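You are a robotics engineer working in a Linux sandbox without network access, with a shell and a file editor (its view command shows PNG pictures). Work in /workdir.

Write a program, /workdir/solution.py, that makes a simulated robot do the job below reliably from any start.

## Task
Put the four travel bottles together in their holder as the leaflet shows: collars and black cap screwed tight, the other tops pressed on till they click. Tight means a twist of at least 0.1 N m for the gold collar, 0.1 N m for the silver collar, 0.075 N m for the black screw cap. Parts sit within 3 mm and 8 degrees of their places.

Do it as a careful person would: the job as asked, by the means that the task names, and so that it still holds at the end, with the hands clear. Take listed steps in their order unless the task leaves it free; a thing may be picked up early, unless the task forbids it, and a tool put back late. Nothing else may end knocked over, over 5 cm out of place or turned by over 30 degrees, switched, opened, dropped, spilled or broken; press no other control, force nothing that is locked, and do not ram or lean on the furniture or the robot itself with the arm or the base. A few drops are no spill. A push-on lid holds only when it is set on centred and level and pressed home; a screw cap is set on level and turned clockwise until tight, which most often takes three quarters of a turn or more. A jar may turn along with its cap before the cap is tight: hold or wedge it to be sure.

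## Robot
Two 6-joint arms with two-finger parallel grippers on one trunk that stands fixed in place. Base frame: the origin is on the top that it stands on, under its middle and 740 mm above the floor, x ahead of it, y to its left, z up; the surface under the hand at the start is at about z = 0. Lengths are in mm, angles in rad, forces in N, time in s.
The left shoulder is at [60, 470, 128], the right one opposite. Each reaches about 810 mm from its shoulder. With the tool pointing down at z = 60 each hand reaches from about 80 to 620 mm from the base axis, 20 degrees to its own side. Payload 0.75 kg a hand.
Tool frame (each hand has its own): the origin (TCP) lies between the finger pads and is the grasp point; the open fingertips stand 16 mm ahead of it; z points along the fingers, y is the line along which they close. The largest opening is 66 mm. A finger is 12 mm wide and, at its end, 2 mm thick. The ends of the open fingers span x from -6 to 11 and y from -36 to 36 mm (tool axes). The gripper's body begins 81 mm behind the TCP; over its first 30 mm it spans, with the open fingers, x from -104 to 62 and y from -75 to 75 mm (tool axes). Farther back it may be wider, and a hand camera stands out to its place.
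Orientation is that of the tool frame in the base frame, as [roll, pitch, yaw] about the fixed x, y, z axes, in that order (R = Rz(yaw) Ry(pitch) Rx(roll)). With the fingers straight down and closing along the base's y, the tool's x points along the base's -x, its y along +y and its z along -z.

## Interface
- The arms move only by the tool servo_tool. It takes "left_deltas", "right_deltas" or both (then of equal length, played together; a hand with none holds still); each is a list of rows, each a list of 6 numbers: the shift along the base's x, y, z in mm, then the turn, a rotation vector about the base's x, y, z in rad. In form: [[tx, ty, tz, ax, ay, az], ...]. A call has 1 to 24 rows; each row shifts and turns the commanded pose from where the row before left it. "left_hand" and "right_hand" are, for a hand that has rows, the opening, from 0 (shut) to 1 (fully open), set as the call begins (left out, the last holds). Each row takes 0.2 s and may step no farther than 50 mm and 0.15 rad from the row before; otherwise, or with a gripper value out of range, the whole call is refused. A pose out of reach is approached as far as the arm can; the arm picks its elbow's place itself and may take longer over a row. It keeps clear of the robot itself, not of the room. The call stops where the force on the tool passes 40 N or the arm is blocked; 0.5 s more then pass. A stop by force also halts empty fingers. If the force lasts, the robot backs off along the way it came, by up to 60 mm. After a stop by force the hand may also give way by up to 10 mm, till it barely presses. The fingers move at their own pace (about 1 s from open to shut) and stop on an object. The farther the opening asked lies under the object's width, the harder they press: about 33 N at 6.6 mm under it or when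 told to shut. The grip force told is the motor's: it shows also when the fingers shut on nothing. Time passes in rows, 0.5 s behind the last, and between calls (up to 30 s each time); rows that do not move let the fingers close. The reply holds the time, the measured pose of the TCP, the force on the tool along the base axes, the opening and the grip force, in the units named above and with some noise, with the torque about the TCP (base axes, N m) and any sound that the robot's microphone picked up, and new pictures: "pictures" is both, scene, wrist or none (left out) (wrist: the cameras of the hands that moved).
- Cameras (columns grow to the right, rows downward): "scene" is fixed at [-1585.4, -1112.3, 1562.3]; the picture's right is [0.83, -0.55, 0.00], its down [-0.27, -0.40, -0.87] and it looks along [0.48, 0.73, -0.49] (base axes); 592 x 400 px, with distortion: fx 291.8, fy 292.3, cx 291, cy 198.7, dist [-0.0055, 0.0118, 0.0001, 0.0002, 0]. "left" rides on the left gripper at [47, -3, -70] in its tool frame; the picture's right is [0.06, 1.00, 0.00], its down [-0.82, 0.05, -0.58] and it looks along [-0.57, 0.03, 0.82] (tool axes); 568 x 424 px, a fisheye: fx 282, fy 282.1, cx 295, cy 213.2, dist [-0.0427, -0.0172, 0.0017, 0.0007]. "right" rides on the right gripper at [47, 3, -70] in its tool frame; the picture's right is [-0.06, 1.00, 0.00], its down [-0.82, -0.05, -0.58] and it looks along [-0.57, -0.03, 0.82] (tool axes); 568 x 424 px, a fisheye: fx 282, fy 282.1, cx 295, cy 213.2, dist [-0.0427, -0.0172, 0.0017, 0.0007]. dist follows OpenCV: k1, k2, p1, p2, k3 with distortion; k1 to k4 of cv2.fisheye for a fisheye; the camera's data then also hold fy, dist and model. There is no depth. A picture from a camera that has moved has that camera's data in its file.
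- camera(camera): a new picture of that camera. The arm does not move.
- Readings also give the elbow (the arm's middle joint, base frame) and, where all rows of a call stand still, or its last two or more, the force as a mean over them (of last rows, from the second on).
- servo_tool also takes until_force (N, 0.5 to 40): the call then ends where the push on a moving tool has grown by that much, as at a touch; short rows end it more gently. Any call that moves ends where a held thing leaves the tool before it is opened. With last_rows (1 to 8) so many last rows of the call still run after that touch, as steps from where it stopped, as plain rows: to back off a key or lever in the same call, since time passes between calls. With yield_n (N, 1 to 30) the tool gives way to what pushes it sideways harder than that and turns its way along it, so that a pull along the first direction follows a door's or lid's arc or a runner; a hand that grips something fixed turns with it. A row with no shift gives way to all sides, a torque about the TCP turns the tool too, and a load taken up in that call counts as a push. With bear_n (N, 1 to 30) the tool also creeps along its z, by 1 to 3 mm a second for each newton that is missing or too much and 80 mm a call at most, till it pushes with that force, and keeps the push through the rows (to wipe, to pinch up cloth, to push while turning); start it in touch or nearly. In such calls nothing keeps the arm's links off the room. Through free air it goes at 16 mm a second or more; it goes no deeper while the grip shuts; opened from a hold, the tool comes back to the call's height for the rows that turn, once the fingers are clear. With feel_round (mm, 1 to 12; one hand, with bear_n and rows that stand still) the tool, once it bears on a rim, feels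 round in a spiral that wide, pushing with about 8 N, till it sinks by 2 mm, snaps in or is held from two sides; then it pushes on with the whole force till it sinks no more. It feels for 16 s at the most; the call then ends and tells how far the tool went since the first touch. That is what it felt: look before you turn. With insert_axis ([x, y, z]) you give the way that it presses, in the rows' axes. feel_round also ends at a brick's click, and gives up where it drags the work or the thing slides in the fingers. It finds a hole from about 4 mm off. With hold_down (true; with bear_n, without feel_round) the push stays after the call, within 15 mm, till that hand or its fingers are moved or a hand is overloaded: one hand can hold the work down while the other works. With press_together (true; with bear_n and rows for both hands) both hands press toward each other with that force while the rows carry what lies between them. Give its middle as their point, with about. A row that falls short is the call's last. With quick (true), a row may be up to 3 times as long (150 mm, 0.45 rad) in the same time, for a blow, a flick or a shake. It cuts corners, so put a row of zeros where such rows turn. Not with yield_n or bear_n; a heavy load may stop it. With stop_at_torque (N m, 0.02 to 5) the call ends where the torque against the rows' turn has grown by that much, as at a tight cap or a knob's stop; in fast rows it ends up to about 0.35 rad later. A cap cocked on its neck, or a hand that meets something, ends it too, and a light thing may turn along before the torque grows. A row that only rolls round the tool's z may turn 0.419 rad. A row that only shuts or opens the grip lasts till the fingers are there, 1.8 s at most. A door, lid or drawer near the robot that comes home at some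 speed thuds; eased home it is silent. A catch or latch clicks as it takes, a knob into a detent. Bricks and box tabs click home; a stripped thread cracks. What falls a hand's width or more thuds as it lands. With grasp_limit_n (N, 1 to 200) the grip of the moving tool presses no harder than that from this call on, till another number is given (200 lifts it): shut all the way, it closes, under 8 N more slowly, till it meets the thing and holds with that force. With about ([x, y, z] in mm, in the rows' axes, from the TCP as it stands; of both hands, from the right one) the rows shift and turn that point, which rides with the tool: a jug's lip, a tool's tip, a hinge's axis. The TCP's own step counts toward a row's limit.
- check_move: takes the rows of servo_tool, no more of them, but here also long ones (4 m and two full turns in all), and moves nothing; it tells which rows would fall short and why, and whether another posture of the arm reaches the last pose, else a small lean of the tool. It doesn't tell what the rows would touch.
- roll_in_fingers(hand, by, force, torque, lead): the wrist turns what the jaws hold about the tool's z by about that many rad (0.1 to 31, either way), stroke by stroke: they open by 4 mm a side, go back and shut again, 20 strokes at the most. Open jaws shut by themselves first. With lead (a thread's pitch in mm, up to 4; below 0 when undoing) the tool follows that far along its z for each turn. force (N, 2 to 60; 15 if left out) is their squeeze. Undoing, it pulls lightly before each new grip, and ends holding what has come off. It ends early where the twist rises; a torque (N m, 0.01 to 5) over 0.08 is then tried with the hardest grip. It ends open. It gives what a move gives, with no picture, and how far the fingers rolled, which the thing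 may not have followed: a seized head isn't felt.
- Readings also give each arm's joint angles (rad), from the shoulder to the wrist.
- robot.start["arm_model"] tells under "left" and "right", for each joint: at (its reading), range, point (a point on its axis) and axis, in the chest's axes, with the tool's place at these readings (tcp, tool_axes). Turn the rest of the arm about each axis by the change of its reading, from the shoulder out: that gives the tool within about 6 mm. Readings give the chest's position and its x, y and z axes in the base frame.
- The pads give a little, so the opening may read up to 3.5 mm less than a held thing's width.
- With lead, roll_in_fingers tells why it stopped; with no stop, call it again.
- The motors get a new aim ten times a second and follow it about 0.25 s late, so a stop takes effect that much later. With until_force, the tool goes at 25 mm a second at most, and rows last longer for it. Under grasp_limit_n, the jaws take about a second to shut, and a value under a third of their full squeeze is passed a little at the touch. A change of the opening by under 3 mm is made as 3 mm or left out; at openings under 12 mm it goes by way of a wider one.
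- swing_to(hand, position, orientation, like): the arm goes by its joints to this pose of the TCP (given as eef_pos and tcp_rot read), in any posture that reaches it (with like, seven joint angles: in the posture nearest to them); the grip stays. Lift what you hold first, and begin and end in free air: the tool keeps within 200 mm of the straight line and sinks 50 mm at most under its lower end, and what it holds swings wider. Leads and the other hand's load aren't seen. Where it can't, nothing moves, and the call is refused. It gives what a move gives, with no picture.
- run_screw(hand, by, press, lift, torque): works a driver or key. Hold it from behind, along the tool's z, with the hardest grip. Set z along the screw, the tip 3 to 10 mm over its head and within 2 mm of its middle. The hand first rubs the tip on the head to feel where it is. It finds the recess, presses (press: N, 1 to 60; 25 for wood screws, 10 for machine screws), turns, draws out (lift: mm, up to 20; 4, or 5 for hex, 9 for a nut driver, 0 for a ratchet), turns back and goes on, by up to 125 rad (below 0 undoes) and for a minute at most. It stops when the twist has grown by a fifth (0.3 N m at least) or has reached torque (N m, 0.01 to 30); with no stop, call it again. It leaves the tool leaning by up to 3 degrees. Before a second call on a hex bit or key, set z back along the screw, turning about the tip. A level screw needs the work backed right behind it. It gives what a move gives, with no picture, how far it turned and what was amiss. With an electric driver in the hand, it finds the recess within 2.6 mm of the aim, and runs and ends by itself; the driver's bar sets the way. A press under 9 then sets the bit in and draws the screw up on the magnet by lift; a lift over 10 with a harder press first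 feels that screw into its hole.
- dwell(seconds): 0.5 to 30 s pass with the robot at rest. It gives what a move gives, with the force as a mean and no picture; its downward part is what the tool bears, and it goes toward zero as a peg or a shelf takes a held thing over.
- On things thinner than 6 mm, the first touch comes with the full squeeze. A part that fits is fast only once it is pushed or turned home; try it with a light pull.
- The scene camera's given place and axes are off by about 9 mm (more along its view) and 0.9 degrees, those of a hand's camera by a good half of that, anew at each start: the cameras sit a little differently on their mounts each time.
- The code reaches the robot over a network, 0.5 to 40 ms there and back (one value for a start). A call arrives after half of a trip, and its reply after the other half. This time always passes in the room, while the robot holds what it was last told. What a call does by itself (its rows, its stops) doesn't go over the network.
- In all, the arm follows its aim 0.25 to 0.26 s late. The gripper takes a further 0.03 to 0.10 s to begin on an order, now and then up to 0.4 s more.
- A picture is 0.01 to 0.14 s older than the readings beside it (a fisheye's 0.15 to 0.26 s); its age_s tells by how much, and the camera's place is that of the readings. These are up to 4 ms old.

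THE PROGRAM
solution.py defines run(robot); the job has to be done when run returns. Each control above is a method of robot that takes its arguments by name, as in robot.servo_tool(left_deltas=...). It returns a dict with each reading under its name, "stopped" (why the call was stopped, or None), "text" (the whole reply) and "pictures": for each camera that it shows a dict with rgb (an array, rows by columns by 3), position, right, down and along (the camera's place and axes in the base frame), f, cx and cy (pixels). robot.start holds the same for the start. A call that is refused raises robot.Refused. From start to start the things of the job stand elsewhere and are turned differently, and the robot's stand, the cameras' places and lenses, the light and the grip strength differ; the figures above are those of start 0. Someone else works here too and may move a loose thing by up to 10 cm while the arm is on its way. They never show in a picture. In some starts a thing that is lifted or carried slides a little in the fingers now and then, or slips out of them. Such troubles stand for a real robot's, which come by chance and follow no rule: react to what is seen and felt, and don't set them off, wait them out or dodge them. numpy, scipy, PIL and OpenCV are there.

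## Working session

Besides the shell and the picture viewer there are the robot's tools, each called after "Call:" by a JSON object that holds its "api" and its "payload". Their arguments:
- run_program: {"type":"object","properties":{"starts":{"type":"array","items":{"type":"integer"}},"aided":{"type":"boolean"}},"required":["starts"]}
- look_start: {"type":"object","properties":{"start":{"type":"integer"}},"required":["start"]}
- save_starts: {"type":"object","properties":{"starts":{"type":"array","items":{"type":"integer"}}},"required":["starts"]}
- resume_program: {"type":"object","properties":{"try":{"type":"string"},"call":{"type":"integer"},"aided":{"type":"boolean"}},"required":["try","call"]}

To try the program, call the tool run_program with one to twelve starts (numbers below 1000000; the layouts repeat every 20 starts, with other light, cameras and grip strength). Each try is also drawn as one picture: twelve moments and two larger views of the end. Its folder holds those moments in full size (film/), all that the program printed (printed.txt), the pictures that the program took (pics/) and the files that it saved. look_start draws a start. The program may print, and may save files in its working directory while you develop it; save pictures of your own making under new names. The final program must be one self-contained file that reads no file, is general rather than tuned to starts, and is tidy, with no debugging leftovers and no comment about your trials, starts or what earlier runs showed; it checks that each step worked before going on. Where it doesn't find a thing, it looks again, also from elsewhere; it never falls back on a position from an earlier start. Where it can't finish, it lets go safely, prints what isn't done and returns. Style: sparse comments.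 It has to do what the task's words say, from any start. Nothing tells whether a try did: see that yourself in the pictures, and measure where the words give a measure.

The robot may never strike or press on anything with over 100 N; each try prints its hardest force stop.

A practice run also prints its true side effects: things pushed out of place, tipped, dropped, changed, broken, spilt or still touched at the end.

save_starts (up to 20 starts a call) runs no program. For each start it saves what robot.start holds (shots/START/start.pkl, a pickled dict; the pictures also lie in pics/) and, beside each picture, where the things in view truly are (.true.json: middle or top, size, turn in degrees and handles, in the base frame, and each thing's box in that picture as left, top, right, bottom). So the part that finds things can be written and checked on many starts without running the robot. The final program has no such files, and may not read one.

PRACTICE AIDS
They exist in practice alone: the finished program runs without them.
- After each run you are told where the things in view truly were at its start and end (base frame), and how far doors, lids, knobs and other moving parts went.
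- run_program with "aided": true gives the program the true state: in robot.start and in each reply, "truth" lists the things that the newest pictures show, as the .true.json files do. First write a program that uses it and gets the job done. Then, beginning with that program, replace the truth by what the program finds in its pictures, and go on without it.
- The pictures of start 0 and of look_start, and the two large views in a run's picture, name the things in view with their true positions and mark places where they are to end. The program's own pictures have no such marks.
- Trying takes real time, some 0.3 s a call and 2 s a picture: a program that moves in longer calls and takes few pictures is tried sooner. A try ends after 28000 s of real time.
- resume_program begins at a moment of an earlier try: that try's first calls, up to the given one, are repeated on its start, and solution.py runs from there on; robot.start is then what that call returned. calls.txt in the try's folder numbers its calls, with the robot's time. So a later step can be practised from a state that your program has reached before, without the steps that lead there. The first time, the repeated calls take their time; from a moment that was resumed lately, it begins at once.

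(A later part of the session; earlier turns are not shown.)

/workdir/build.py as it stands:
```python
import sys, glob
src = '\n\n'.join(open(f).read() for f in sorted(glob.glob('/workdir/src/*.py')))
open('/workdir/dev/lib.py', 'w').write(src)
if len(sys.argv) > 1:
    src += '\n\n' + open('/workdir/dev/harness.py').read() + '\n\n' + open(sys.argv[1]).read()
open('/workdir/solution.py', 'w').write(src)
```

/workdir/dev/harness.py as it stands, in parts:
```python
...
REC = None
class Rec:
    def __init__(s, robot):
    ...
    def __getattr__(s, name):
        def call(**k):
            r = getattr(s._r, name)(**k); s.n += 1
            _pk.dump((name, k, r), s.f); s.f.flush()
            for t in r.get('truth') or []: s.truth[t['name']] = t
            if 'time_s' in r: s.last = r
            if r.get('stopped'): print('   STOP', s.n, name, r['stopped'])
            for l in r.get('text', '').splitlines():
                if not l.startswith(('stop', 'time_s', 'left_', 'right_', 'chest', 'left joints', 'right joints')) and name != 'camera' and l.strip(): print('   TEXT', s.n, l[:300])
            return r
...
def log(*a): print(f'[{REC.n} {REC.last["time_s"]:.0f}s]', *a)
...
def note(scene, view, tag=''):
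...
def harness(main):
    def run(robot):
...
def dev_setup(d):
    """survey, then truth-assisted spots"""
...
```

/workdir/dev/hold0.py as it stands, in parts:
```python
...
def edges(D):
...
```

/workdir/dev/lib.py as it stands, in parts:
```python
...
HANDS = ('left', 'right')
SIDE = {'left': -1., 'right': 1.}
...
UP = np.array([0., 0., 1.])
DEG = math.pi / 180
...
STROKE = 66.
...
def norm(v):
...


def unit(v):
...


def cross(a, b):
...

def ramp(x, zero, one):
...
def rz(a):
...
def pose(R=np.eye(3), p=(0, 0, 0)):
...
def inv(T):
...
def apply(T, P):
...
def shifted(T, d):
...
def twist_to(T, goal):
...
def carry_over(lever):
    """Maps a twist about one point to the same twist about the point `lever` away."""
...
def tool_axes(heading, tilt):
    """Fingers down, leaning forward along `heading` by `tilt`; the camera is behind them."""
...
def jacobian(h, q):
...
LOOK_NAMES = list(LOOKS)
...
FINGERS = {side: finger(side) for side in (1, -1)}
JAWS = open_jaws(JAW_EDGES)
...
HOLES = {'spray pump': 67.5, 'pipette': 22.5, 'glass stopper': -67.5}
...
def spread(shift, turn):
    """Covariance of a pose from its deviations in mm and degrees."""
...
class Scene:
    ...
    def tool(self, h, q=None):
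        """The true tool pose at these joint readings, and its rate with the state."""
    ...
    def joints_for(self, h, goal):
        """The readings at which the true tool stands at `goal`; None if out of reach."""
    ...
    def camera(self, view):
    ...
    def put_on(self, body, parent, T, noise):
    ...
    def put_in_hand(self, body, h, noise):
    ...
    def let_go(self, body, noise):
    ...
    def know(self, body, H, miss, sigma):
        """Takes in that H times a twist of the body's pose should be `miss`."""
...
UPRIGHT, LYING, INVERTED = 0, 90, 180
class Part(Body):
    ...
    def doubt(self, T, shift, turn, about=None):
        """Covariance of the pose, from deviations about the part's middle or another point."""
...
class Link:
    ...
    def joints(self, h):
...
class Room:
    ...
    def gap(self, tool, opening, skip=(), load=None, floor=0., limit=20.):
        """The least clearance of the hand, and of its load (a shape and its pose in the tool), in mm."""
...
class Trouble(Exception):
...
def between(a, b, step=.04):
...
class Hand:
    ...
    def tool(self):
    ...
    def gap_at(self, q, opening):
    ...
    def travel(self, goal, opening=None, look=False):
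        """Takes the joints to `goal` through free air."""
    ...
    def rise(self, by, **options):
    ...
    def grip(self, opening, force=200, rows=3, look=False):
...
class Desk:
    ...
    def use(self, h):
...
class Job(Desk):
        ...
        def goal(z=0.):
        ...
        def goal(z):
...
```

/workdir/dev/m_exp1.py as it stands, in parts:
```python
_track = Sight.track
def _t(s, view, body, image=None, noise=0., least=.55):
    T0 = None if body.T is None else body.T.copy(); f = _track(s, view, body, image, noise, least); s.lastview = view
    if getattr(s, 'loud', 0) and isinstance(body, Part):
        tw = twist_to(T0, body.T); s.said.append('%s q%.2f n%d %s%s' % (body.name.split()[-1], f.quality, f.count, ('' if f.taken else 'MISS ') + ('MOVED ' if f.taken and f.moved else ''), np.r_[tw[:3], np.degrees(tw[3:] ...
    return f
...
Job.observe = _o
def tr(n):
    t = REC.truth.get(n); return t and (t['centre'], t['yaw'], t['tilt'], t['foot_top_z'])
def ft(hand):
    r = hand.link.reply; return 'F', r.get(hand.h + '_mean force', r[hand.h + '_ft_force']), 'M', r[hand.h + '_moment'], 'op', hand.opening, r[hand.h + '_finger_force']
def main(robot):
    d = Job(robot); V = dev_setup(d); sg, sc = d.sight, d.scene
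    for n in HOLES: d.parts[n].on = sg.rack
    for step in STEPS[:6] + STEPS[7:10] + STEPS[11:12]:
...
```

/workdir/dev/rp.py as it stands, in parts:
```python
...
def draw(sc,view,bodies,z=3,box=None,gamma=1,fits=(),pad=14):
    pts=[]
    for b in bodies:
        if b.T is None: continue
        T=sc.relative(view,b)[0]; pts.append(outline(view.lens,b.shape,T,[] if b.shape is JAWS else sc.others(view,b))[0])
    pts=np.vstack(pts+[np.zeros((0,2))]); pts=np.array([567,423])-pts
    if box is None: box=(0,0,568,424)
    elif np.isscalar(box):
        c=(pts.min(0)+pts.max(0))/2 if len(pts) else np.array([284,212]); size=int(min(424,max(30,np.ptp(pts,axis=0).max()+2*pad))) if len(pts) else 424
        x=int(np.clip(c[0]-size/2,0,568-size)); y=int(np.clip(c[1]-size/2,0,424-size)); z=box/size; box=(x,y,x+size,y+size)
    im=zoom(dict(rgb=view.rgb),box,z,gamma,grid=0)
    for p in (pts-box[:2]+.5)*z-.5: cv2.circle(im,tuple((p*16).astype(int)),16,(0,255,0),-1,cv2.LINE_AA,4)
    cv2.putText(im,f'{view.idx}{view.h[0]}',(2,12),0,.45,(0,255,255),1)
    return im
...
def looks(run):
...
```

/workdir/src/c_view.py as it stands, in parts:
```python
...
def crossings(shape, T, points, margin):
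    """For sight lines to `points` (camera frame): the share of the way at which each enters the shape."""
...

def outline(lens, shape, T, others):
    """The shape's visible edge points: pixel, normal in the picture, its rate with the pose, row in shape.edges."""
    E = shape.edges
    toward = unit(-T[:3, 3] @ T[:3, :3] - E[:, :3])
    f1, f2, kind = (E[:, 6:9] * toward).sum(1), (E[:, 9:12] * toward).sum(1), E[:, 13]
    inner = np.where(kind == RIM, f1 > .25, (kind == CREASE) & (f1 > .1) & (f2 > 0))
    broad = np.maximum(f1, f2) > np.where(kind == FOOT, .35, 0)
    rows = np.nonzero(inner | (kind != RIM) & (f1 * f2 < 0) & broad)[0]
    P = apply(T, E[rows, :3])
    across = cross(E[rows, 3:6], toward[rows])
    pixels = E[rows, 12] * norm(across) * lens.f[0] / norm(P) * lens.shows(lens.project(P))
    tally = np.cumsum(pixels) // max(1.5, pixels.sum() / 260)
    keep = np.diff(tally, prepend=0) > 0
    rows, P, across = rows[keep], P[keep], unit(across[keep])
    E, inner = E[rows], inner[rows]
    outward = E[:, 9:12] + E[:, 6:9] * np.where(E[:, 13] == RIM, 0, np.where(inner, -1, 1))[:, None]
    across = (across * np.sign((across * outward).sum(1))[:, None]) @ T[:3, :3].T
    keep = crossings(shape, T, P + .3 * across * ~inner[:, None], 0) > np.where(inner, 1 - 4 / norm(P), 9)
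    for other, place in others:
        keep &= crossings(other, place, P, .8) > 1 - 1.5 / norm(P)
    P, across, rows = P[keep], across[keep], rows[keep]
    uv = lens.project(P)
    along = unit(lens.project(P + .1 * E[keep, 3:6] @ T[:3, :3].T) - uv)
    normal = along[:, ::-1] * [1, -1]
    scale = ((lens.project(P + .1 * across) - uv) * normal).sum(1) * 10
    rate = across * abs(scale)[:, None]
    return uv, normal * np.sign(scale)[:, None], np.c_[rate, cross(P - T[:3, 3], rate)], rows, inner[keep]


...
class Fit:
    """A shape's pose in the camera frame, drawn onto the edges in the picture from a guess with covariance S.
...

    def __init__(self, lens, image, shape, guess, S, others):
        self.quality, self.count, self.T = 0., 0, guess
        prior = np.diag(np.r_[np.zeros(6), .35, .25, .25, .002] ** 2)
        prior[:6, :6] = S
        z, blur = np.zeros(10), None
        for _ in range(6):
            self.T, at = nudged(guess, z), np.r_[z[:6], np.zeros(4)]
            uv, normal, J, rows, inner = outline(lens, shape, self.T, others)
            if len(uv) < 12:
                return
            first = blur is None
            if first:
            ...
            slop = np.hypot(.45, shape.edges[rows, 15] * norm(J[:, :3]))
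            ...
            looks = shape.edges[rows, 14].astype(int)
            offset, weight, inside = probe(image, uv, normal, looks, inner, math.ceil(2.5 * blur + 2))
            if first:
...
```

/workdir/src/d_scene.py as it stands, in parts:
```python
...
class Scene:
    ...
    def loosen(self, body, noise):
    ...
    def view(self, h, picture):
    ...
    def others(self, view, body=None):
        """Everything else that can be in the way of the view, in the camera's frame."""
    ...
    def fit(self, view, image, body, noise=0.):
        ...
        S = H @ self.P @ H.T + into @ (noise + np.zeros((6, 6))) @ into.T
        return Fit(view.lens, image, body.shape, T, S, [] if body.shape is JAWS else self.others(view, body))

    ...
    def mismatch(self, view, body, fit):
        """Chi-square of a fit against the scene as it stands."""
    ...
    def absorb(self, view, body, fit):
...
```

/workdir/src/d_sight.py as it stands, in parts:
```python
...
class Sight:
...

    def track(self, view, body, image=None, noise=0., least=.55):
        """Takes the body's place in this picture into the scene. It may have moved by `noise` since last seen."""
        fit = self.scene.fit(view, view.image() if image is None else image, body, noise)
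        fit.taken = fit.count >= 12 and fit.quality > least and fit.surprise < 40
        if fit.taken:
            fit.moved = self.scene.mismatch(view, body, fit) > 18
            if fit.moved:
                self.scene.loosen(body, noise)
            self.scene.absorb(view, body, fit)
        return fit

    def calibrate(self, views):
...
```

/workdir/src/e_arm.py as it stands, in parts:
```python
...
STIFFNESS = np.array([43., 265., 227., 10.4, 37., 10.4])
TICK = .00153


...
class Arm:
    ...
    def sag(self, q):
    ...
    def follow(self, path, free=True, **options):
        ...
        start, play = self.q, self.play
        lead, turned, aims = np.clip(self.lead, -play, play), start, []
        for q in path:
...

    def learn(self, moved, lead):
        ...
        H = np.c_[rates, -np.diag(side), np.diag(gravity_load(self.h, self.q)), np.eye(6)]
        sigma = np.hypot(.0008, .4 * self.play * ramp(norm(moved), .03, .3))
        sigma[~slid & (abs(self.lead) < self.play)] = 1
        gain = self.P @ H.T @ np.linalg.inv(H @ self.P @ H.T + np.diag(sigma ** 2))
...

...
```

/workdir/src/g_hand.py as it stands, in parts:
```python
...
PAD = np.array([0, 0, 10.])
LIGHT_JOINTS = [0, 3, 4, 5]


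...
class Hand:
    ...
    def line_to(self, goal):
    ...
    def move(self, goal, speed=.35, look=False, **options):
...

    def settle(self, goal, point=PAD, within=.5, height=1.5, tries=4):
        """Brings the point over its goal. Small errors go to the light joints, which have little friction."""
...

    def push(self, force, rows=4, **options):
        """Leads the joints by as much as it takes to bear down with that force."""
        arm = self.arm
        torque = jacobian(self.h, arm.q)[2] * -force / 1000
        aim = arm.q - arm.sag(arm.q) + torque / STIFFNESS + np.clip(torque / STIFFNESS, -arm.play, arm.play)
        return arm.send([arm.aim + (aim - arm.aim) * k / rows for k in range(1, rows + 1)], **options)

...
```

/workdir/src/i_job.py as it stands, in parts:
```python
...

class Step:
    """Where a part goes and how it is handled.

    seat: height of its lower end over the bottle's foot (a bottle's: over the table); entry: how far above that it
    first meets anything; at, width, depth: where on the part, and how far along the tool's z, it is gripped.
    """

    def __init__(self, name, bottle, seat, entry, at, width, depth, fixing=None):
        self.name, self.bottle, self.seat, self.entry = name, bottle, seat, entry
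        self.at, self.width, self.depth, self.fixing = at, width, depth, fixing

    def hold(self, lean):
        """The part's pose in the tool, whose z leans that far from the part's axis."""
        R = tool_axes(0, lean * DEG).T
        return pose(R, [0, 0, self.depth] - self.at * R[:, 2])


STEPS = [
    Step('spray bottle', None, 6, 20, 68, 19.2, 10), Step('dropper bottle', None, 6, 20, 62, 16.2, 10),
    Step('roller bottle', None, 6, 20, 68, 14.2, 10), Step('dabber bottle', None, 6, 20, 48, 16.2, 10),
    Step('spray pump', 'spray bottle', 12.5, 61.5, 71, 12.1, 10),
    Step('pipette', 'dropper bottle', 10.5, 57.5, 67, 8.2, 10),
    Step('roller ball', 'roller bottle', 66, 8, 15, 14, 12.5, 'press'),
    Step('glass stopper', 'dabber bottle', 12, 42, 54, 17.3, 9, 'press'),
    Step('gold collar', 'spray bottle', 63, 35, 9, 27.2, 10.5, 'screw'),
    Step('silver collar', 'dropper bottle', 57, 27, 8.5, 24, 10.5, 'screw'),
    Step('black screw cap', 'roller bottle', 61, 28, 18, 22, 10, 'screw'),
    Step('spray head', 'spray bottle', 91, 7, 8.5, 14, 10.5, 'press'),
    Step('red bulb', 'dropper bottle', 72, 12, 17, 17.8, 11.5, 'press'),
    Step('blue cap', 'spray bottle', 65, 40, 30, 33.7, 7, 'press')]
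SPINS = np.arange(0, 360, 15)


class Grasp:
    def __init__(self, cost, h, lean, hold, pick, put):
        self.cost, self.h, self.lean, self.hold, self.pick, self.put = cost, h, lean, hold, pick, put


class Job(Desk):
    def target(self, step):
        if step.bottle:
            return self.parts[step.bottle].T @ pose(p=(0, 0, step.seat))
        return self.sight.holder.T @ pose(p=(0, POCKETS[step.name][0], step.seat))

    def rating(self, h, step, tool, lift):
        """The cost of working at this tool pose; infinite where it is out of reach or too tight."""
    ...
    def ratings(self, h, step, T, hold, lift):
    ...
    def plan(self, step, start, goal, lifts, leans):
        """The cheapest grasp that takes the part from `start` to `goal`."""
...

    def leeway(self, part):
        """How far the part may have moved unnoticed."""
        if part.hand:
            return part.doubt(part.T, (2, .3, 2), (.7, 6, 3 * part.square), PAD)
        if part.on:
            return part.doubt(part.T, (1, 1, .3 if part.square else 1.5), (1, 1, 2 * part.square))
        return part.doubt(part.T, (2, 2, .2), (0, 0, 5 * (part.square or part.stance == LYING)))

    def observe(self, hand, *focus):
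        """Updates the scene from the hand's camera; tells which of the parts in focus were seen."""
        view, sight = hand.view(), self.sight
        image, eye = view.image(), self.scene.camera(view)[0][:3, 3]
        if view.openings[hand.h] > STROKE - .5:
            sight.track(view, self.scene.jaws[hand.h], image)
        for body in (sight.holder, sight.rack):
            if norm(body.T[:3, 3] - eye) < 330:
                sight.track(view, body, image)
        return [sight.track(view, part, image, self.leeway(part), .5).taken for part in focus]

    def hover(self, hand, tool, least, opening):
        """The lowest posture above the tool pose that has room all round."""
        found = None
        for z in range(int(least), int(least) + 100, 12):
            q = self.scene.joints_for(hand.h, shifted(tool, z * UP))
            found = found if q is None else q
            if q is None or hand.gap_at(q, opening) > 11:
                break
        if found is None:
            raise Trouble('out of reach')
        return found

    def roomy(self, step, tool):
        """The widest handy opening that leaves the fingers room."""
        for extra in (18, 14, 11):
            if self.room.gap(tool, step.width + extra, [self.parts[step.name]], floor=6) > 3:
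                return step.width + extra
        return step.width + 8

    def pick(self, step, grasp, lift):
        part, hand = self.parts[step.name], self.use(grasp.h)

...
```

View /tmp/o.png

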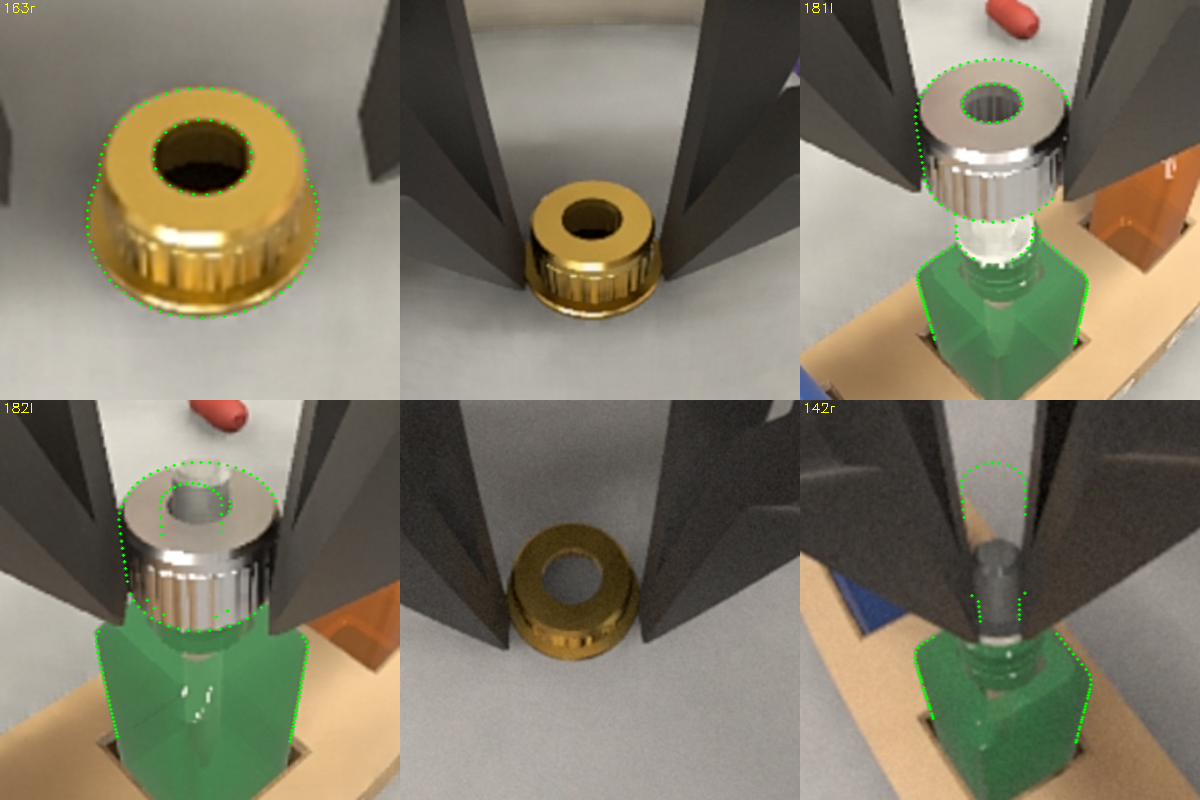

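```bash
cd /workdir && cp -r src /tmp/src_old && python - <<'EOF'
import re
def sub(f,a,b,n=1):
    s=open(f).read(); assert a in s,(f,a); open(f,'w').write(s.replace(a,b,n))
# --- view: held parts
sub('src/c_view.py','''def outline(lens, shape, T, others):
    """The shape's visible edge points: pixel, normal in the picture, its rate with the pose, row in shape.edges."""''','''def outline(lens, shape, T, others, held=False):
    """The shape's visible edge points: pixel, normal in the picture, its rate with the pose, row in shape.edges.

    Of a held part, edges against the dark fingers are left out.
    """''')
sub('src/c_view.py','''        keep &= crossings(other, place, P, .8) > 1 - 1.5 / norm(P)
''','''        keep &= crossings(other, place, P, .8) > (1.5 if held and other in FINGERS.values() else 1 - 1.5 / norm(P))
''')
sub('src/c_view.py','def __init__(self, lens, image, shape, guess, S, others):','def __init__(self, lens, image, shape, guess, S, others, held=False):')
sub('src/c_view.py','outline(lens, shape, self.T, others)','outline(lens, shape, self.T, others, held)')
sub('src/c_view.py','''            offset, weight, inside = probe''','''            if held:
                looks[looks == LOOK_NAMES.index('white')] = LOOK_NAMES.index('silver')
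            offset, weight, inside = probe''')
sub('src/d_scene.py','''        return Fit(view.lens, image, body.shape, T, S, [] if body.shape is JAWS else self.others(view, body))''',
'''        others = [] if body.shape is JAWS else self.others(view, body)
        return Fit(view.lens, image, body.shape, T, S, others, body.hand == view.h)''')
sub('src/d_sight.py','''    def track(self, view, body, image=None, noise=0., least=.55):
        """Takes the body's place in this picture into the scene. It may have moved by `noise` since last seen."""
        fit = self.scene.fit(view, view.image() if image is None else image, body, noise)
        fit.taken = fit.count >= 12 and fit.quality > least and fit.surprise < 40
        if fit.taken:
            fit.moved = self.scene.mismatch(view, body, fit) > 18
            if fit.moved:
                self.scene.loosen(body, noise)
            self.scene.absorb(view, body, fit)
        return fit
''','''    def track(self, view, body, image=None, leeway=None, least=.55):
        """Takes the body's place in this picture into the scene. It may have moved by `leeway` since last seen."""
        scene, image = self.scene, view.image() if image is None else image
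        fit, moved = scene.fit(view, image, body), False
        if leeway is not None and fit.count and fit.quality < .85:
            loose = scene.fit(view, image, body, leeway)
            if loose.count > .7 * fit.count and loose.quality > fit.quality + .15:
                fit, moved = loose, True
        fit.taken = fit.count >= 12 and fit.quality > least and fit.surprise < 40
        if fit.taken:
            fit.moved = leeway is not None and (moved or scene.mismatch(view, body, fit) > 22)
            if fit.moved:
                scene.loosen(body, leeway)
            scene.absorb(view, body, fit)
        return fit
''')
# --- arm
sub('src/e_arm.py','''TICK = .00153
''','''JITTER = np.array([2, 3, 4, 2.5, 3.5, 3.5]) / 1000
TICK = .00153
''')
sub('src/e_arm.py','lead, turned, aims = np.clip(self.lead, -play, play), start, []','lead, turned, aims = np.zeros(6), start, []')
sub('src/e_arm.py','np.hypot(.0008, .4 * self.play * ramp(norm(moved), .03, .3))','np.hypot(JITTER, .3 * self.play * ramp(norm(moved), .03, .3))')
sub('src/e_arm.py','sigma[~slid & (abs(self.lead) < self.play)] = 1','sigma[~slid & (abs(self.lead) < self.play + JITTER)] = 1')
s=open('src/g_hand.py').read()
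a,b=s.index('    def settle('),s.index('    def push(')
s=s[:a]+'''    def ease(self, goal, point=PAD, speed=.15, look=False, **options):
        """A short move. The waist follows small steps poorly, so it keeps still where the wrist can stand in."""
        path = self.line_to(goal)
        J = carry_over(goal[:3, :3] @ point) @ jacobian(self.h, path[-1])
        weights = np.array([1, 1, 1, 20, 20, 20])
        step = np.r_[1, np.linalg.lstsq(J[:, 1:] * weights[:, None], -J[:, 0] * weights, rcond=None)[0]]
        if norm((J @ step)[3:]) * abs(path[-1][0] - self.arm.q[0]) < DEG:
            path = [q + step * (self.arm.q[0] - q[0]) for q in path]
        return self.arm.run(path, speed, pictures='wrist' if look else 'none', **options)

    def settle(self, goal, point=PAD, within=1., height=1.2, tries=6):
        for _ in range(tries):
            miss = self.miss(goal, point)
            if norm(miss[:2]) < within and abs(miss[2]) < height and norm(miss[3:]) < 1.6 * DEG:
                break
            self.ease(goal, point)

'''+s[b:]
s=s.replace("LIGHT_JOINTS = [0, 3, 4, 5]\n","")
s=s.replace('''    def push(self, force, rows=4, **options):
        """Leads the joints by as much as it takes to bear down with that force."""
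        arm = self.arm
        torque = jacobian(self.h, arm.q)[2] * -force / 1000
        aim = arm.q - arm.sag(arm.q) + torque / STIFFNESS + np.clip(torque / STIFFNESS, -arm.play, arm.play)
        return''','''    def push(self, force, rows=4, roll=0., **options):
        """Leads the joints by as much as it takes to bear down with that force, rolling the tool meanwhile."""
        arm = self.arm
        q = arm.q + [0, 0, 0, 0, 0, SIDE[self.h] * roll]
        lead = jacobian(self.h, q)[2] * -force / 1000 / STIFFNESS
        aim = q - arm.sag(q) + lead + np.clip(2 * lead, -arm.play, arm.play)
        return''')
open('src/g_hand.py','w').write(s)
s=open('dev/harness.py').read()
s=s.replace("def _t(s, view, body, image=None, noise=0., least=.55):","def _t(s, view, body, image=None, noise=None, least=.55):")
open('dev/harness.py','w').write(s)
s=open('dev/harness.py').read().replace("('stop', 'time_s'","('stop', 'time_s'"); 
s=open('dev/rp.py').read().replace("[] if b.shape is JAWS else sc.others(view,b))[0]","[] if b.shape is JAWS else sc.others(view,b),b.hand==view.h)[0]"); open('dev/rp.py','w').write(s)
EOF
grep -n "startswith" dev/harness.py; rm -f /tmp/o.png; python - <<'EOF'
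import cv2
a=cv2.imread('/workdir/start0/pics/000_right.png'); b=cv2.imread('/workdir/start0/pics/000_left.png'); print(a.shape)
EOF
cat shots/0/pics/000_right.true.json 2>/dev/null | head -c 900; ls shots/0 shots/0/pics
```

```text
18:                if not l.startswith(('stop', 'time_s', 'left_', 'right_', 'chest', 'left joints', 'right joints')) and name != 'camera' and l.strip(): print('   TEXT', s.n, l[:300])
(424, 568, 3)
{"time_s": 0.0, "things": [{"name": "spray bottle", "centre": [425.0, -16.0, 37.0], "size": [36.0, 36.0, 74.0], "yaw": 166.0, "tilt": 0, "foot_top_z": [0.0, 74.0]}, {"name": "dropper bottle", "centre": [235.0, 13.0, 34.0], "size": [30.0, 30.0, 68.0], "yaw": 124.0, "tilt": 0, "foot_top_z": [0.0, 68.0], "box": [412, 11, 466, 56]}, {"name": "roller bottle", "centre": [357.0, -87.0, 37.0], "size": [24.0, 24.0, 74.0], "yaw": -92.0, "tilt": 0, "foot_top_z": [0.0, 74.0], "box": [348, 103, 379, 135]}, {"name": "dabber bottle", "centre": [369.0, 64.0, 27.0], "size": [32.0, 32.0, 54.0], "yaw": -19.0, "tilt": 0, "foot_top_z": [0.0, 54.0], "box": [440, 112, 478, 149]}, {"name": "spray pump", "centre": [350.0, -303.0, 51.0], "size": [18.0, 18.0, 86.0], "yaw": -90.0, "tilt": 0, "foot_top_z": [8.0, 94.0], "box": [167, 124, 185, 142]}, {"name": "pipette", "centre": [350.0, -348.0, 49.0], "size": [15.0, shots/0:
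pics
start.pkl

shots/0/pics:
000_left.json
000_left.png
000_left.true.json
000_right.json
000_right.png
000_right.true.json
000_scene.json
000_scene.png
000_scene.true.json
```

```bash
cd /workdir && python - <<'EOF'
s=open('src/i_job.py').read()
a,b=s.index('class Step:'),s.index('class Grasp:')
s=s[:a]+'''class Step:
    """Where a part goes and how it is handled.

    seat: height of its lower end over the bottle's foot (a bottle's: over the table); rest: how far above that it
    comes to rest before it is fixed; gates: the heights above the seat at which it has to pass a rim;
    at, width, depth: where on the part, and how far along the tool's z, it is gripped.
    """

    def __init__(self, name, bottle, seat, rest, gates, at, width, depth, fixing=None, onto=None):
        self.name, self.bottle, self.seat, self.rest, self.gates = name, bottle, seat, rest, gates
        self.at, self.width, self.depth, self.fixing, self.onto = at, width, depth, fixing, onto or bottle

    def hold(self, lean):
        """The part's pose in the tool, whose z leans that far from the part's axis."""
        R = tool_axes(0, lean * DEG).T
        return pose(R, [0, 0, self.depth] - self.at * R[:, 2])


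STEPS = [
    Step('spray bottle', None, 8, 0, [18], 68, 19.2, 10), Step('dropper bottle', None, 8, 0, [18], 62, 16.2, 10),
    Step('roller bottle', None, 8, 0, [18], 68, 14.2, 10), Step('dabber bottle', None, 8, 0, [18], 48, 16.2, 10),
    Step('spray pump', 'spray bottle', 12.5, 0, [61.5, 7.5], 71, 12.1, 10),
    Step('pipette', 'dropper bottle', 10.5, 0, [57.5], 67, 8.2, 10),
    Step('roller ball', 'roller bottle', 66, 1, [8], 14, 14, 12.5, 'press'),
    Step('glass stopper', 'dabber bottle', 12, 1, [42, 8], 54, 17.3, 9, 'press'),
    Step('gold collar', 'spray bottle', 63, 6, [35, 13], 10, 27.2, 11.5, 'screw'),
    Step('silver collar', 'dropper bottle', 57, 6, [27, 14], 8.5, 24, 10.5, 'screw'),
    Step('black screw cap', 'roller bottle', 61, 6, [28, 13], 18, 22, 10, 'screw'),
    Step('spray head', 'spray bottle', 91, 2, [7], 8.5, 14, 10.5, 'press', 'spray pump'),
    Step('red bulb', 'dropper bottle', 72, 2, [12], 17, 17.8, 11.5, 'press', 'pipette'),
    Step('blue cap', 'spray bottle', 65, 2, [40, 12], 30, 33.7, 7, 'press')]
SPINS = np.arange(0, 360, 15)
PECKS = [(0, 0), (0, 0), (1, 0), (-1, 0), (0, 1), (0, -1), (2, 0), (-2, 0), (1, 1), (-1, -1), (1, -1), (-1, 1),
         (3, 0), (-3, 0)]


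'''+s[b:]
s=s.replace('''        if step.bottle:
            return self.parts[step.bottle].T @ pose(p=(0, 0, step.seat))
''','''        if step.bottle:
            bottle, mate = self.parts[step.bottle].T, self.parts[step.onto]
            aside = apply(inv(bottle) @ mate.T, [0, 0, mate.height])[:2] if mate.on else (0, 0)
            return bottle @ pose(p=(*aside, step.seat))
''')
a=s.index('    def leeway(')
s=s[:a]+'''    def leeway(self, part):
        """How far the part may have moved unnoticed."""
        if part.hand:
            return part.doubt(part.T, (2, .3, 2), (.7, 6, 3 * part.square), PAD)
        if part.on:
            return part.doubt(part.T, (1, 1, .1), (.2, .2, 2)) if part.square else part.doubt(part.T, (1, 1, 2), (1, 1, 0))
        return part.doubt(part.T, (2, 2, .2), (0, 0, 5 * (part.square or part.stance == LYING)))

    def observe(self, hand, *focus):
        """Updates the scene from the hand's camera; tells which of the parts in focus were seen."""
        view, sight = hand.view(), self.sight
        image, eye = view.image(), self.scene.camera(view)[0][:3, 3]
        if view.openings[hand.h] > STROKE - .5:
            sight.track(view, self.scene.jaws[hand.h], image)
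        for body in (sight.holder, sight.rack):
            if norm(body.T[:3, 3] - eye) < 330:
                sight.track(view, body, image)
        return [sight.track(view, part, image, self.leeway(part), .5).taken for part in focus]

    def hover(self, hand, tool, least, opening):
        """The lowest posture above the tool pose that has room all round."""
        found = None
        for z in range(int(least), int(least) + 100, 12):
            q = self.scene.joints_for(hand.h, shifted(tool, z * UP))
            found = found if q is None else q
            if q is None or hand.gap_at(q, opening) > 11:
                break
        if found is None:
            raise Trouble('out of reach')
        return found

    def roomy(self, step, tool):
        """The widest handy opening that leaves the fingers room."""
        for extra in (18, 14, 11):
            if self.room.gap(tool, step.width + extra, [self.parts[step.name]], floor=6) > 3:
                return step.width + extra
        return step.width + 8

    def take(self, step, grasp, force=200):
        part, hand = self.parts[step.name], self.use(grasp.h)

        def goal(z=0.):
            return shifted(part.T @ pose(rz(grasp.pick)) @ inv(grasp.hold), z * UP)

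        opening = self.roomy(step, goal())
        hand.travel(self.hover(hand, goal(), 30, opening), opening, look=True)
        if not self.observe(hand, part)[0]:
            raise Trouble('not where it was')
        hand.move(goal(part.height - step.at + 9 if part.stance == UPRIGHT else part.width / 2 + 10), look=True)
        if not self.observe(hand, part)[0]:
            raise Trouble('not where it was')
        hand.ease(goal(), speed=.2)
        hand.settle(goal())
        hand.grip(0, force, 6)
        if abs(hand.opening + 1 - step.width) > 3:
            hand.grip(opening)
            hand.rise(40)
            raise Trouble('missed')
        self.scene.put_in_hand(part, hand.h, 0.)
        self.scene.loosen(part, part.doubt(part.T, (.3, 1.5, .3), (2, 1, 1), PAD))
        self.centre(step, part)
        return hand

    def centre(self, step, part):
        """A gripped part has its axis midway between the fingers."""
        H = np.array([carry_over(z * part.T[:3, 2])[1] for z in (step.at - 10, step.at + 10)])
        self.scene.know(part, H, -np.array([apply(part.T, [0, 0, z])[1] for z in (step.at - 10, step.at + 10)]), [.3, .3])

    def stack(self, step):
        """The step's bottle and what is on it."""
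        return [p for p in self.parts.values() if p.on and not p.hand and step.bottle in (p.name, p.on.name)]

    def jostled(self, step):
        """A touched bottle may have shifted in its pocket, with all that is on it."""
        stack = self.stack(step)
        rows = np.zeros((len(self.scene.P), 6))
        for part in stack:
            rows[part.at] = carry_over(part.T[:3, 3] - stack[0].T[:3, 3])
        self.scene.P += rows @ spread((.6, .6, 0), (0, 0, 1)) @ rows.T

    def insert(self, step, hand, spin):
        """Takes the held part down past each rim. Where it lands on one, it is lifted and tried a little aside."""
        part = self.parts[step.name]
        watch = self.stack(step) + [part]

        def goal(z, aside=(0, 0, 0)):
            return shifted(self.target(step) @ pose(rz(spin)) @ inv(part.T), z * UP + aside)

        hand.travel(self.hover(hand, goal(0), step.gates[0] + 18, hand.opening), look=True)
        self.observe(hand, *watch)
        for gate in step.gates:
            for k, (ahead, across) in enumerate(PECKS):
                point = apply(part.T, [0, 0, min(step.gates[0] - gate, step.at)])
                left = unit(hand.tool[:3, 1] * [1, 1, 0])
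                aside = across * left + ahead * cross(left, UP)
                hand.ease(goal(gate + 4, aside), point, .2, look=True, free=not k and gate == step.gates[0])
                self.observe(hand, *watch)
                hand.settle(goal(gate + 4, aside), point, .9, 2)
                low = max(gate - 6, step.rest - 2)
                hand.ease(goal(low, aside), point, .1, free=False)
                miss = hand.miss(goal(0), point)
                PECK(step, hand, gate, k, miss, left)
                if -miss[2] < gate - 3:
                    break
                self.jostled(step)
            else:
                raise Trouble('will not go in')
        hand.rise(hand.miss(goal(step.rest - 2), PAD)[2], speed=.12, free=False)
        self.jostled(step)
        return -hand.miss(goal(0), PAD)[2]

    def release(self, step, hand, parent):
        part = self.parts[step.name]
        hand.push(0, 1)
        hand.grip(self.roomy(step, hand.tool), rows=2)
        self.scene.let_go(part, 0.)
        part.on = parent
'''
open('src/i_job.py','w').write(s)
s=open('dev/harness.py').read()
s+='''def tr(n):
    t = REC.truth.get(n); return t and '(%g %g z%g yaw%g tilt%g)' % (*t['centre'][:2], t['foot_top_z'][0], t['yaw'], t['tilt'])
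def ft(hand):
    r = hand.link.reply; return 'F%s M%s op %.1f %.0fN' % (np.round(r.get(hand.h + '_mean force', r[hand.h + '_ft_force'])).astype(int), np.array(r[hand.h + '_moment']), hand.opening, r[hand.h + '_finger_force'])
def PECK(step, hand, gate, k, miss, left):
    log('  peck gate', gate, k, 'at (%.1f %.1f) z %.1f' % (-miss[:3] @ cross(left, UP), -miss[:3] @ left, -miss[2]), 'turn', np.degrees(miss[3:]).round(1), ft(hand))
'''
open('dev/harness.py','w').write(s)
EOF
cat > dev/m_exp2.py <<'EOF'
def vertical(d, step, roll=None):
    part = d.parts[step.name]; hold = step.hold(0); best = Grasp(np.inf, *[None]*5)
    for h in HANDS:
        c = d.ratings(h, step, part.T, hold, 25) + .3 * (h != d.active)
        if c.min() < best.cost: best = Grasp(c.min(), h, 0, hold, SPINS[c.argmin()] * DEG, 0)
    return best
def press(d, step, hand):
    for F in (8, 14, 20, 26, 31):
        q0 = hand.tool; ok = hand.push(F, still=2, pictures='wrist'); note(d.scene, hand.view(), step.name + ',' + step.bottle)
        log('  push', F, ok, twist_to(q0, hand.tool)[:3].round(1), ft(hand), tr(step.name), tr(step.bottle), d.link.heard)
        if d.link.heard or not ok: break
    d.link.heard = ''
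def screw(d, step, hand):
    s = SIDE[hand.h]; total = 0; z0 = hand.tool[2, 3]; tight = 0
    for stroke in range(4):
        hand.grip(0, 15, 6)
        while s * hand.arm.q[5] < 2.6 and tight < 3:
            q = hand.arm.q[5]; by = min(.7, 2.8 - s * q); hand.push(5, 5, by, still=0, pictures='wrist'); total += s * (hand.arm.q[5] - q)
            m = hand.link.reply[hand.h + '_moment'][2]; tight += abs(m) > .25
            log('  turn %.2f z %.1f lead %.0f' % (total, hand.tool[2, 3] - z0, s * hand.arm.lead[5] * 1e3), ft(hand), tr(step.name), tr(step.bottle), d.link.heard); d.link.heard = ''
        if tight >= 3: break
        hand.push(0, 1); T = hand.tool; hand.grip(step.width + 10, rows=2)
        q = hand.arm.q; q[5] = -2.8 * s; hand.arm.run(between(hand.arm.q, q, .1), .95)
        T = pose(T[:3, :3] @ rz(-s * (T is None or hand.link.joints(hand.h)[5] * 0 + 0)), T[:3, 3]); hand.settle(pose(hand.tool[:3, :3], T[:3, 3]), within=.7)
def main(robot):
    d = Job(robot); V = dev_setup(d); sg, sc = d.sight, d.scene
    for n in HOLES: d.parts[n].on = sg.rack
    for step in STEPS:
        part = d.parts[step.name]; t = _time.process_time()
        if part.T is None: continue
        lift = {'spray pump': 72, 'pipette': 68, 'glass stopper': 52}.get(step.name, 30)
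        g = d.plan(step, part.T, d.target(step), (lift + 3, step.gates[0] + 20), (0, 15, -15, 30, 45) if part.stance == UPRIGHT else (60, 52, 45, -45, -52, -60))
        log(step.name, 'plan %.2f' % g.cost, g.h, g.lean, '%.1fs' % (_time.process_time() - t), tr(step.name))
        if g.h is None: continue
        try:
            hand = d.take(step, g, 15 if step.name == 'red bulb' else 200); part.on = None; hand.rise(lift, free=False)
            log('held', ft(hand), 'in hand', twist_to(g.hold @ pose(rz(-g.pick)), part.T)[:3], np.degrees(cross(g.hold[:3,2], part.T[:3,2])))
            short = d.insert(step, hand, g.put - g.pick); log('short %.1f' % short, ft(hand))
            if step.fixing and g.lean:
                d.release(step, hand, d.parts[step.bottle]); sc.put_on(part, part.on, inv(part.on.T) @ d.target(step) @ pose(p=(0, 0, step.rest)), spread((.5,.5,3), (1,1,0)))
                hand.rise(35, look=True); d.observe(hand, *d.stack(step)); log('rests', apply(inv(d.target(step)), part.T[:3,3]), tr(step.name), tr(step.bottle))
                hand = d.take(step, vertical(d, step))
            if step.fixing: {'press': press, 'screw': screw}[step.fixing](d, step, hand)
            d.release(step, hand, d.parts[step.bottle] if step.bottle else sg.holder)
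            sc.put_on(part, part.on, inv(part.on.T) @ d.target(step), spread((.6,.6,.1), (.2,.2,2)) if part.square else spread((.5,.5,3), (1,1,0)))
            hand.rise(35, look=True); d.observe(hand, *(d.stack(step) or [part]))
            log('done', apply(inv(d.target(step)), part.T[:3,3]), tr(step.name), tr(step.bottle))
        except Trouble as e:
            log('TROUBLE', e)
            hand = d.hands[d.active]
            if hand.held: break
run = harness(main)
EOF
python build.py dev/m_exp2.py && python -c "import solution"
```

```text
(no output)
```

Call:
{"api": "run_program", "payload": {"starts": [0,14], "aided": true}}

```text
start 0: the program ran to its end; ended at 601 s after 340 calls; force stops 1, the hardest at 44 N; side effects: none; picture: runs/014_start0/film.png
truly, at the start (base frame, mm): spray bottle middle [425.0, -16.0, 37.0], turned 166.0 degrees; dropper bottle middle [235.0, 13.0, 34.0], turned 124.0 degrees; roller bottle middle [357.0, -87.0, 37.0], turned -92.0 degrees; dabber bottle middle [369.0, 64.0, 27.0], turned -19.0 degrees; spray pump middle [350.0, -303.0, 51.0], turned -90.0 degrees; pipette middle [350.0, -348.0, 49.0], turned -90.0 degrees; gold collar middle [553.0, -352.0, 7.0], turned 139.0 degrees; spray head middle [127.0, -56.0, 7.0], turned -122.0 degrees; blue cap middle [403.0, -427.0, 17.0], turned 68.0 degrees; silver collar middle [383.0, 147.0, 7.0], turned -143.0 degrees; red bulb middle [427.0, -186.0, 9.0], turned -10.0 degrees; roller ball middle [455.0, -284.0, 7.0], turned -92.0 degrees; black screw cap middle [347.0, -191.0, 11.0], turned -135.0 degrees; glass stopper middle [350.0, -438.0, 64.0], turned -90.0 degrees; bottle leaflet middle [599.0, -80.0, 133.0], turned -90.0 degrees
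truly, at the end (base frame, mm): spray bottle middle [291.0, 10.0, 45.0], turned -180.0 degrees; dropper bottle middle [289.0, -55.0, 42.0], turned 90.0 degrees; roller bottle middle [291.0, -113.0, 45.0], turned -90.0 degrees; dabber bottle middle [289.0, -170.0, 35.0], turned 0.0 degrees; spray pump middle [291.0, 10.0, 63.0], turned -67.0 degrees; pipette middle [290.0, -53.0, 55.0], turned -58.0 degrees; gold collar middle [291.0, 10.0, 80.0], turned 12.0 degrees; spray head middle [291.0, 10.0, 106.0], turned -152.0 degrees; blue cap middle [403.0, -427.0, 17.0], turned 68.0 degrees; silver collar middle [337.0, 183.0, 7.0], turned -154.0 degrees; red bulb middle [290.0, -53.0, 98.0], turned 150.0 degrees; roller ball middle [291.0, -113.0, 86.0], turned 103.0 degrees; black screw cap middle [347.0, -191.0, 11.0], turned -135.0 degrees; glass stopper middle [289.0, -170.0, 56.0], turned -31.0 degrees; bottle leaflet middle [599.0, -80.0, 133.0], turned -90.0 degrees

start 14: the program ran to its end; ended at 911 s after 481 calls; force stops 0; side effects: none; picture: runs/014_start14/film.png
truly, at the start (base frame, mm): spray bottle middle [267.0, 322.0, 37.0], turned -32.0 degrees; dropper bottle middle [208.0, 148.0, 34.0], turned 59.0 degrees; roller bottle middle [396.0, -71.0, 37.0], turned 175.0 degrees; dabber bottle middle [352.0, 63.0, 27.0], turned -130.0 degrees; spray pump middle [350.0, -253.0, 51.0], turned -90.0 degrees; pipette middle [350.0, -298.0, 49.0], turned -90.0 degrees; gold collar middle [255.0, -439.0, 7.0], turned 122.0 degrees; spray head middle [354.0, -69.0, 7.0], turned 146.0 degrees; blue cap middle [297.0, -291.0, 17.0], turned -118.0 degrees; silver collar middle [312.0, 201.0, 7.0], turned -179.0 degrees;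 red bulb middle [358.0, 305.0, 9.0], turned -157.0 degrees; roller ball middle [163.0, -169.0, 7.0], turned -148.0 degrees; black screw cap middle [201.0, -94.0, 11.0], turned 76.0 degrees; glass stopper middle [350.0, -388.0, 64.0], turned -90.0 degrees; bottle leaflet middle [599.0, -30.0, 133.0], turned -90.0 degrees; perfume box middle [670.0, -440.0, 63.0], turned -89.0 degrees
truly, at the end (base frame, mm): spray bottle middle [289.0, 74.0, 43.0], turned -90.0 degrees; dropper bottle middle [362.0, -4.0, 15.0], turned 171.0 degrees; roller bottle middle [290.0, -63.0, 45.0], turned 180.0 degrees; dabber bottle middle [290.0, -121.0, 35.0], turned -90.0 degrees; spray pump middle [288.0, 90.0, 52.0], turned 77.0 degrees; pipette middle [364.0, 10.0, 14.0], turned -8.0 degrees; gold collar middle [288.0, 104.0, 61.0], turned 162.0 degrees; spray head middle [314.0, 20.0, 33.0], turned -135.0 degrees; blue cap middle [58.0, 101.0, 17.0], turned -50.0 degrees; silver collar middle [367.0, 29.0, 15.0], turned 171.0 degrees; red bulb middle [295.0, -1.0, 23.0], turned -123.0 degrees; black screw cap middle [290.0, -63.0, 87.0], turned -14.0 degrees; glass stopper middle [290.0, -121.0, 56.0], turned -44.0 degrees; bottle leaflet middle [599.0, -30.0, 133.0], turned -90.0 degrees
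```

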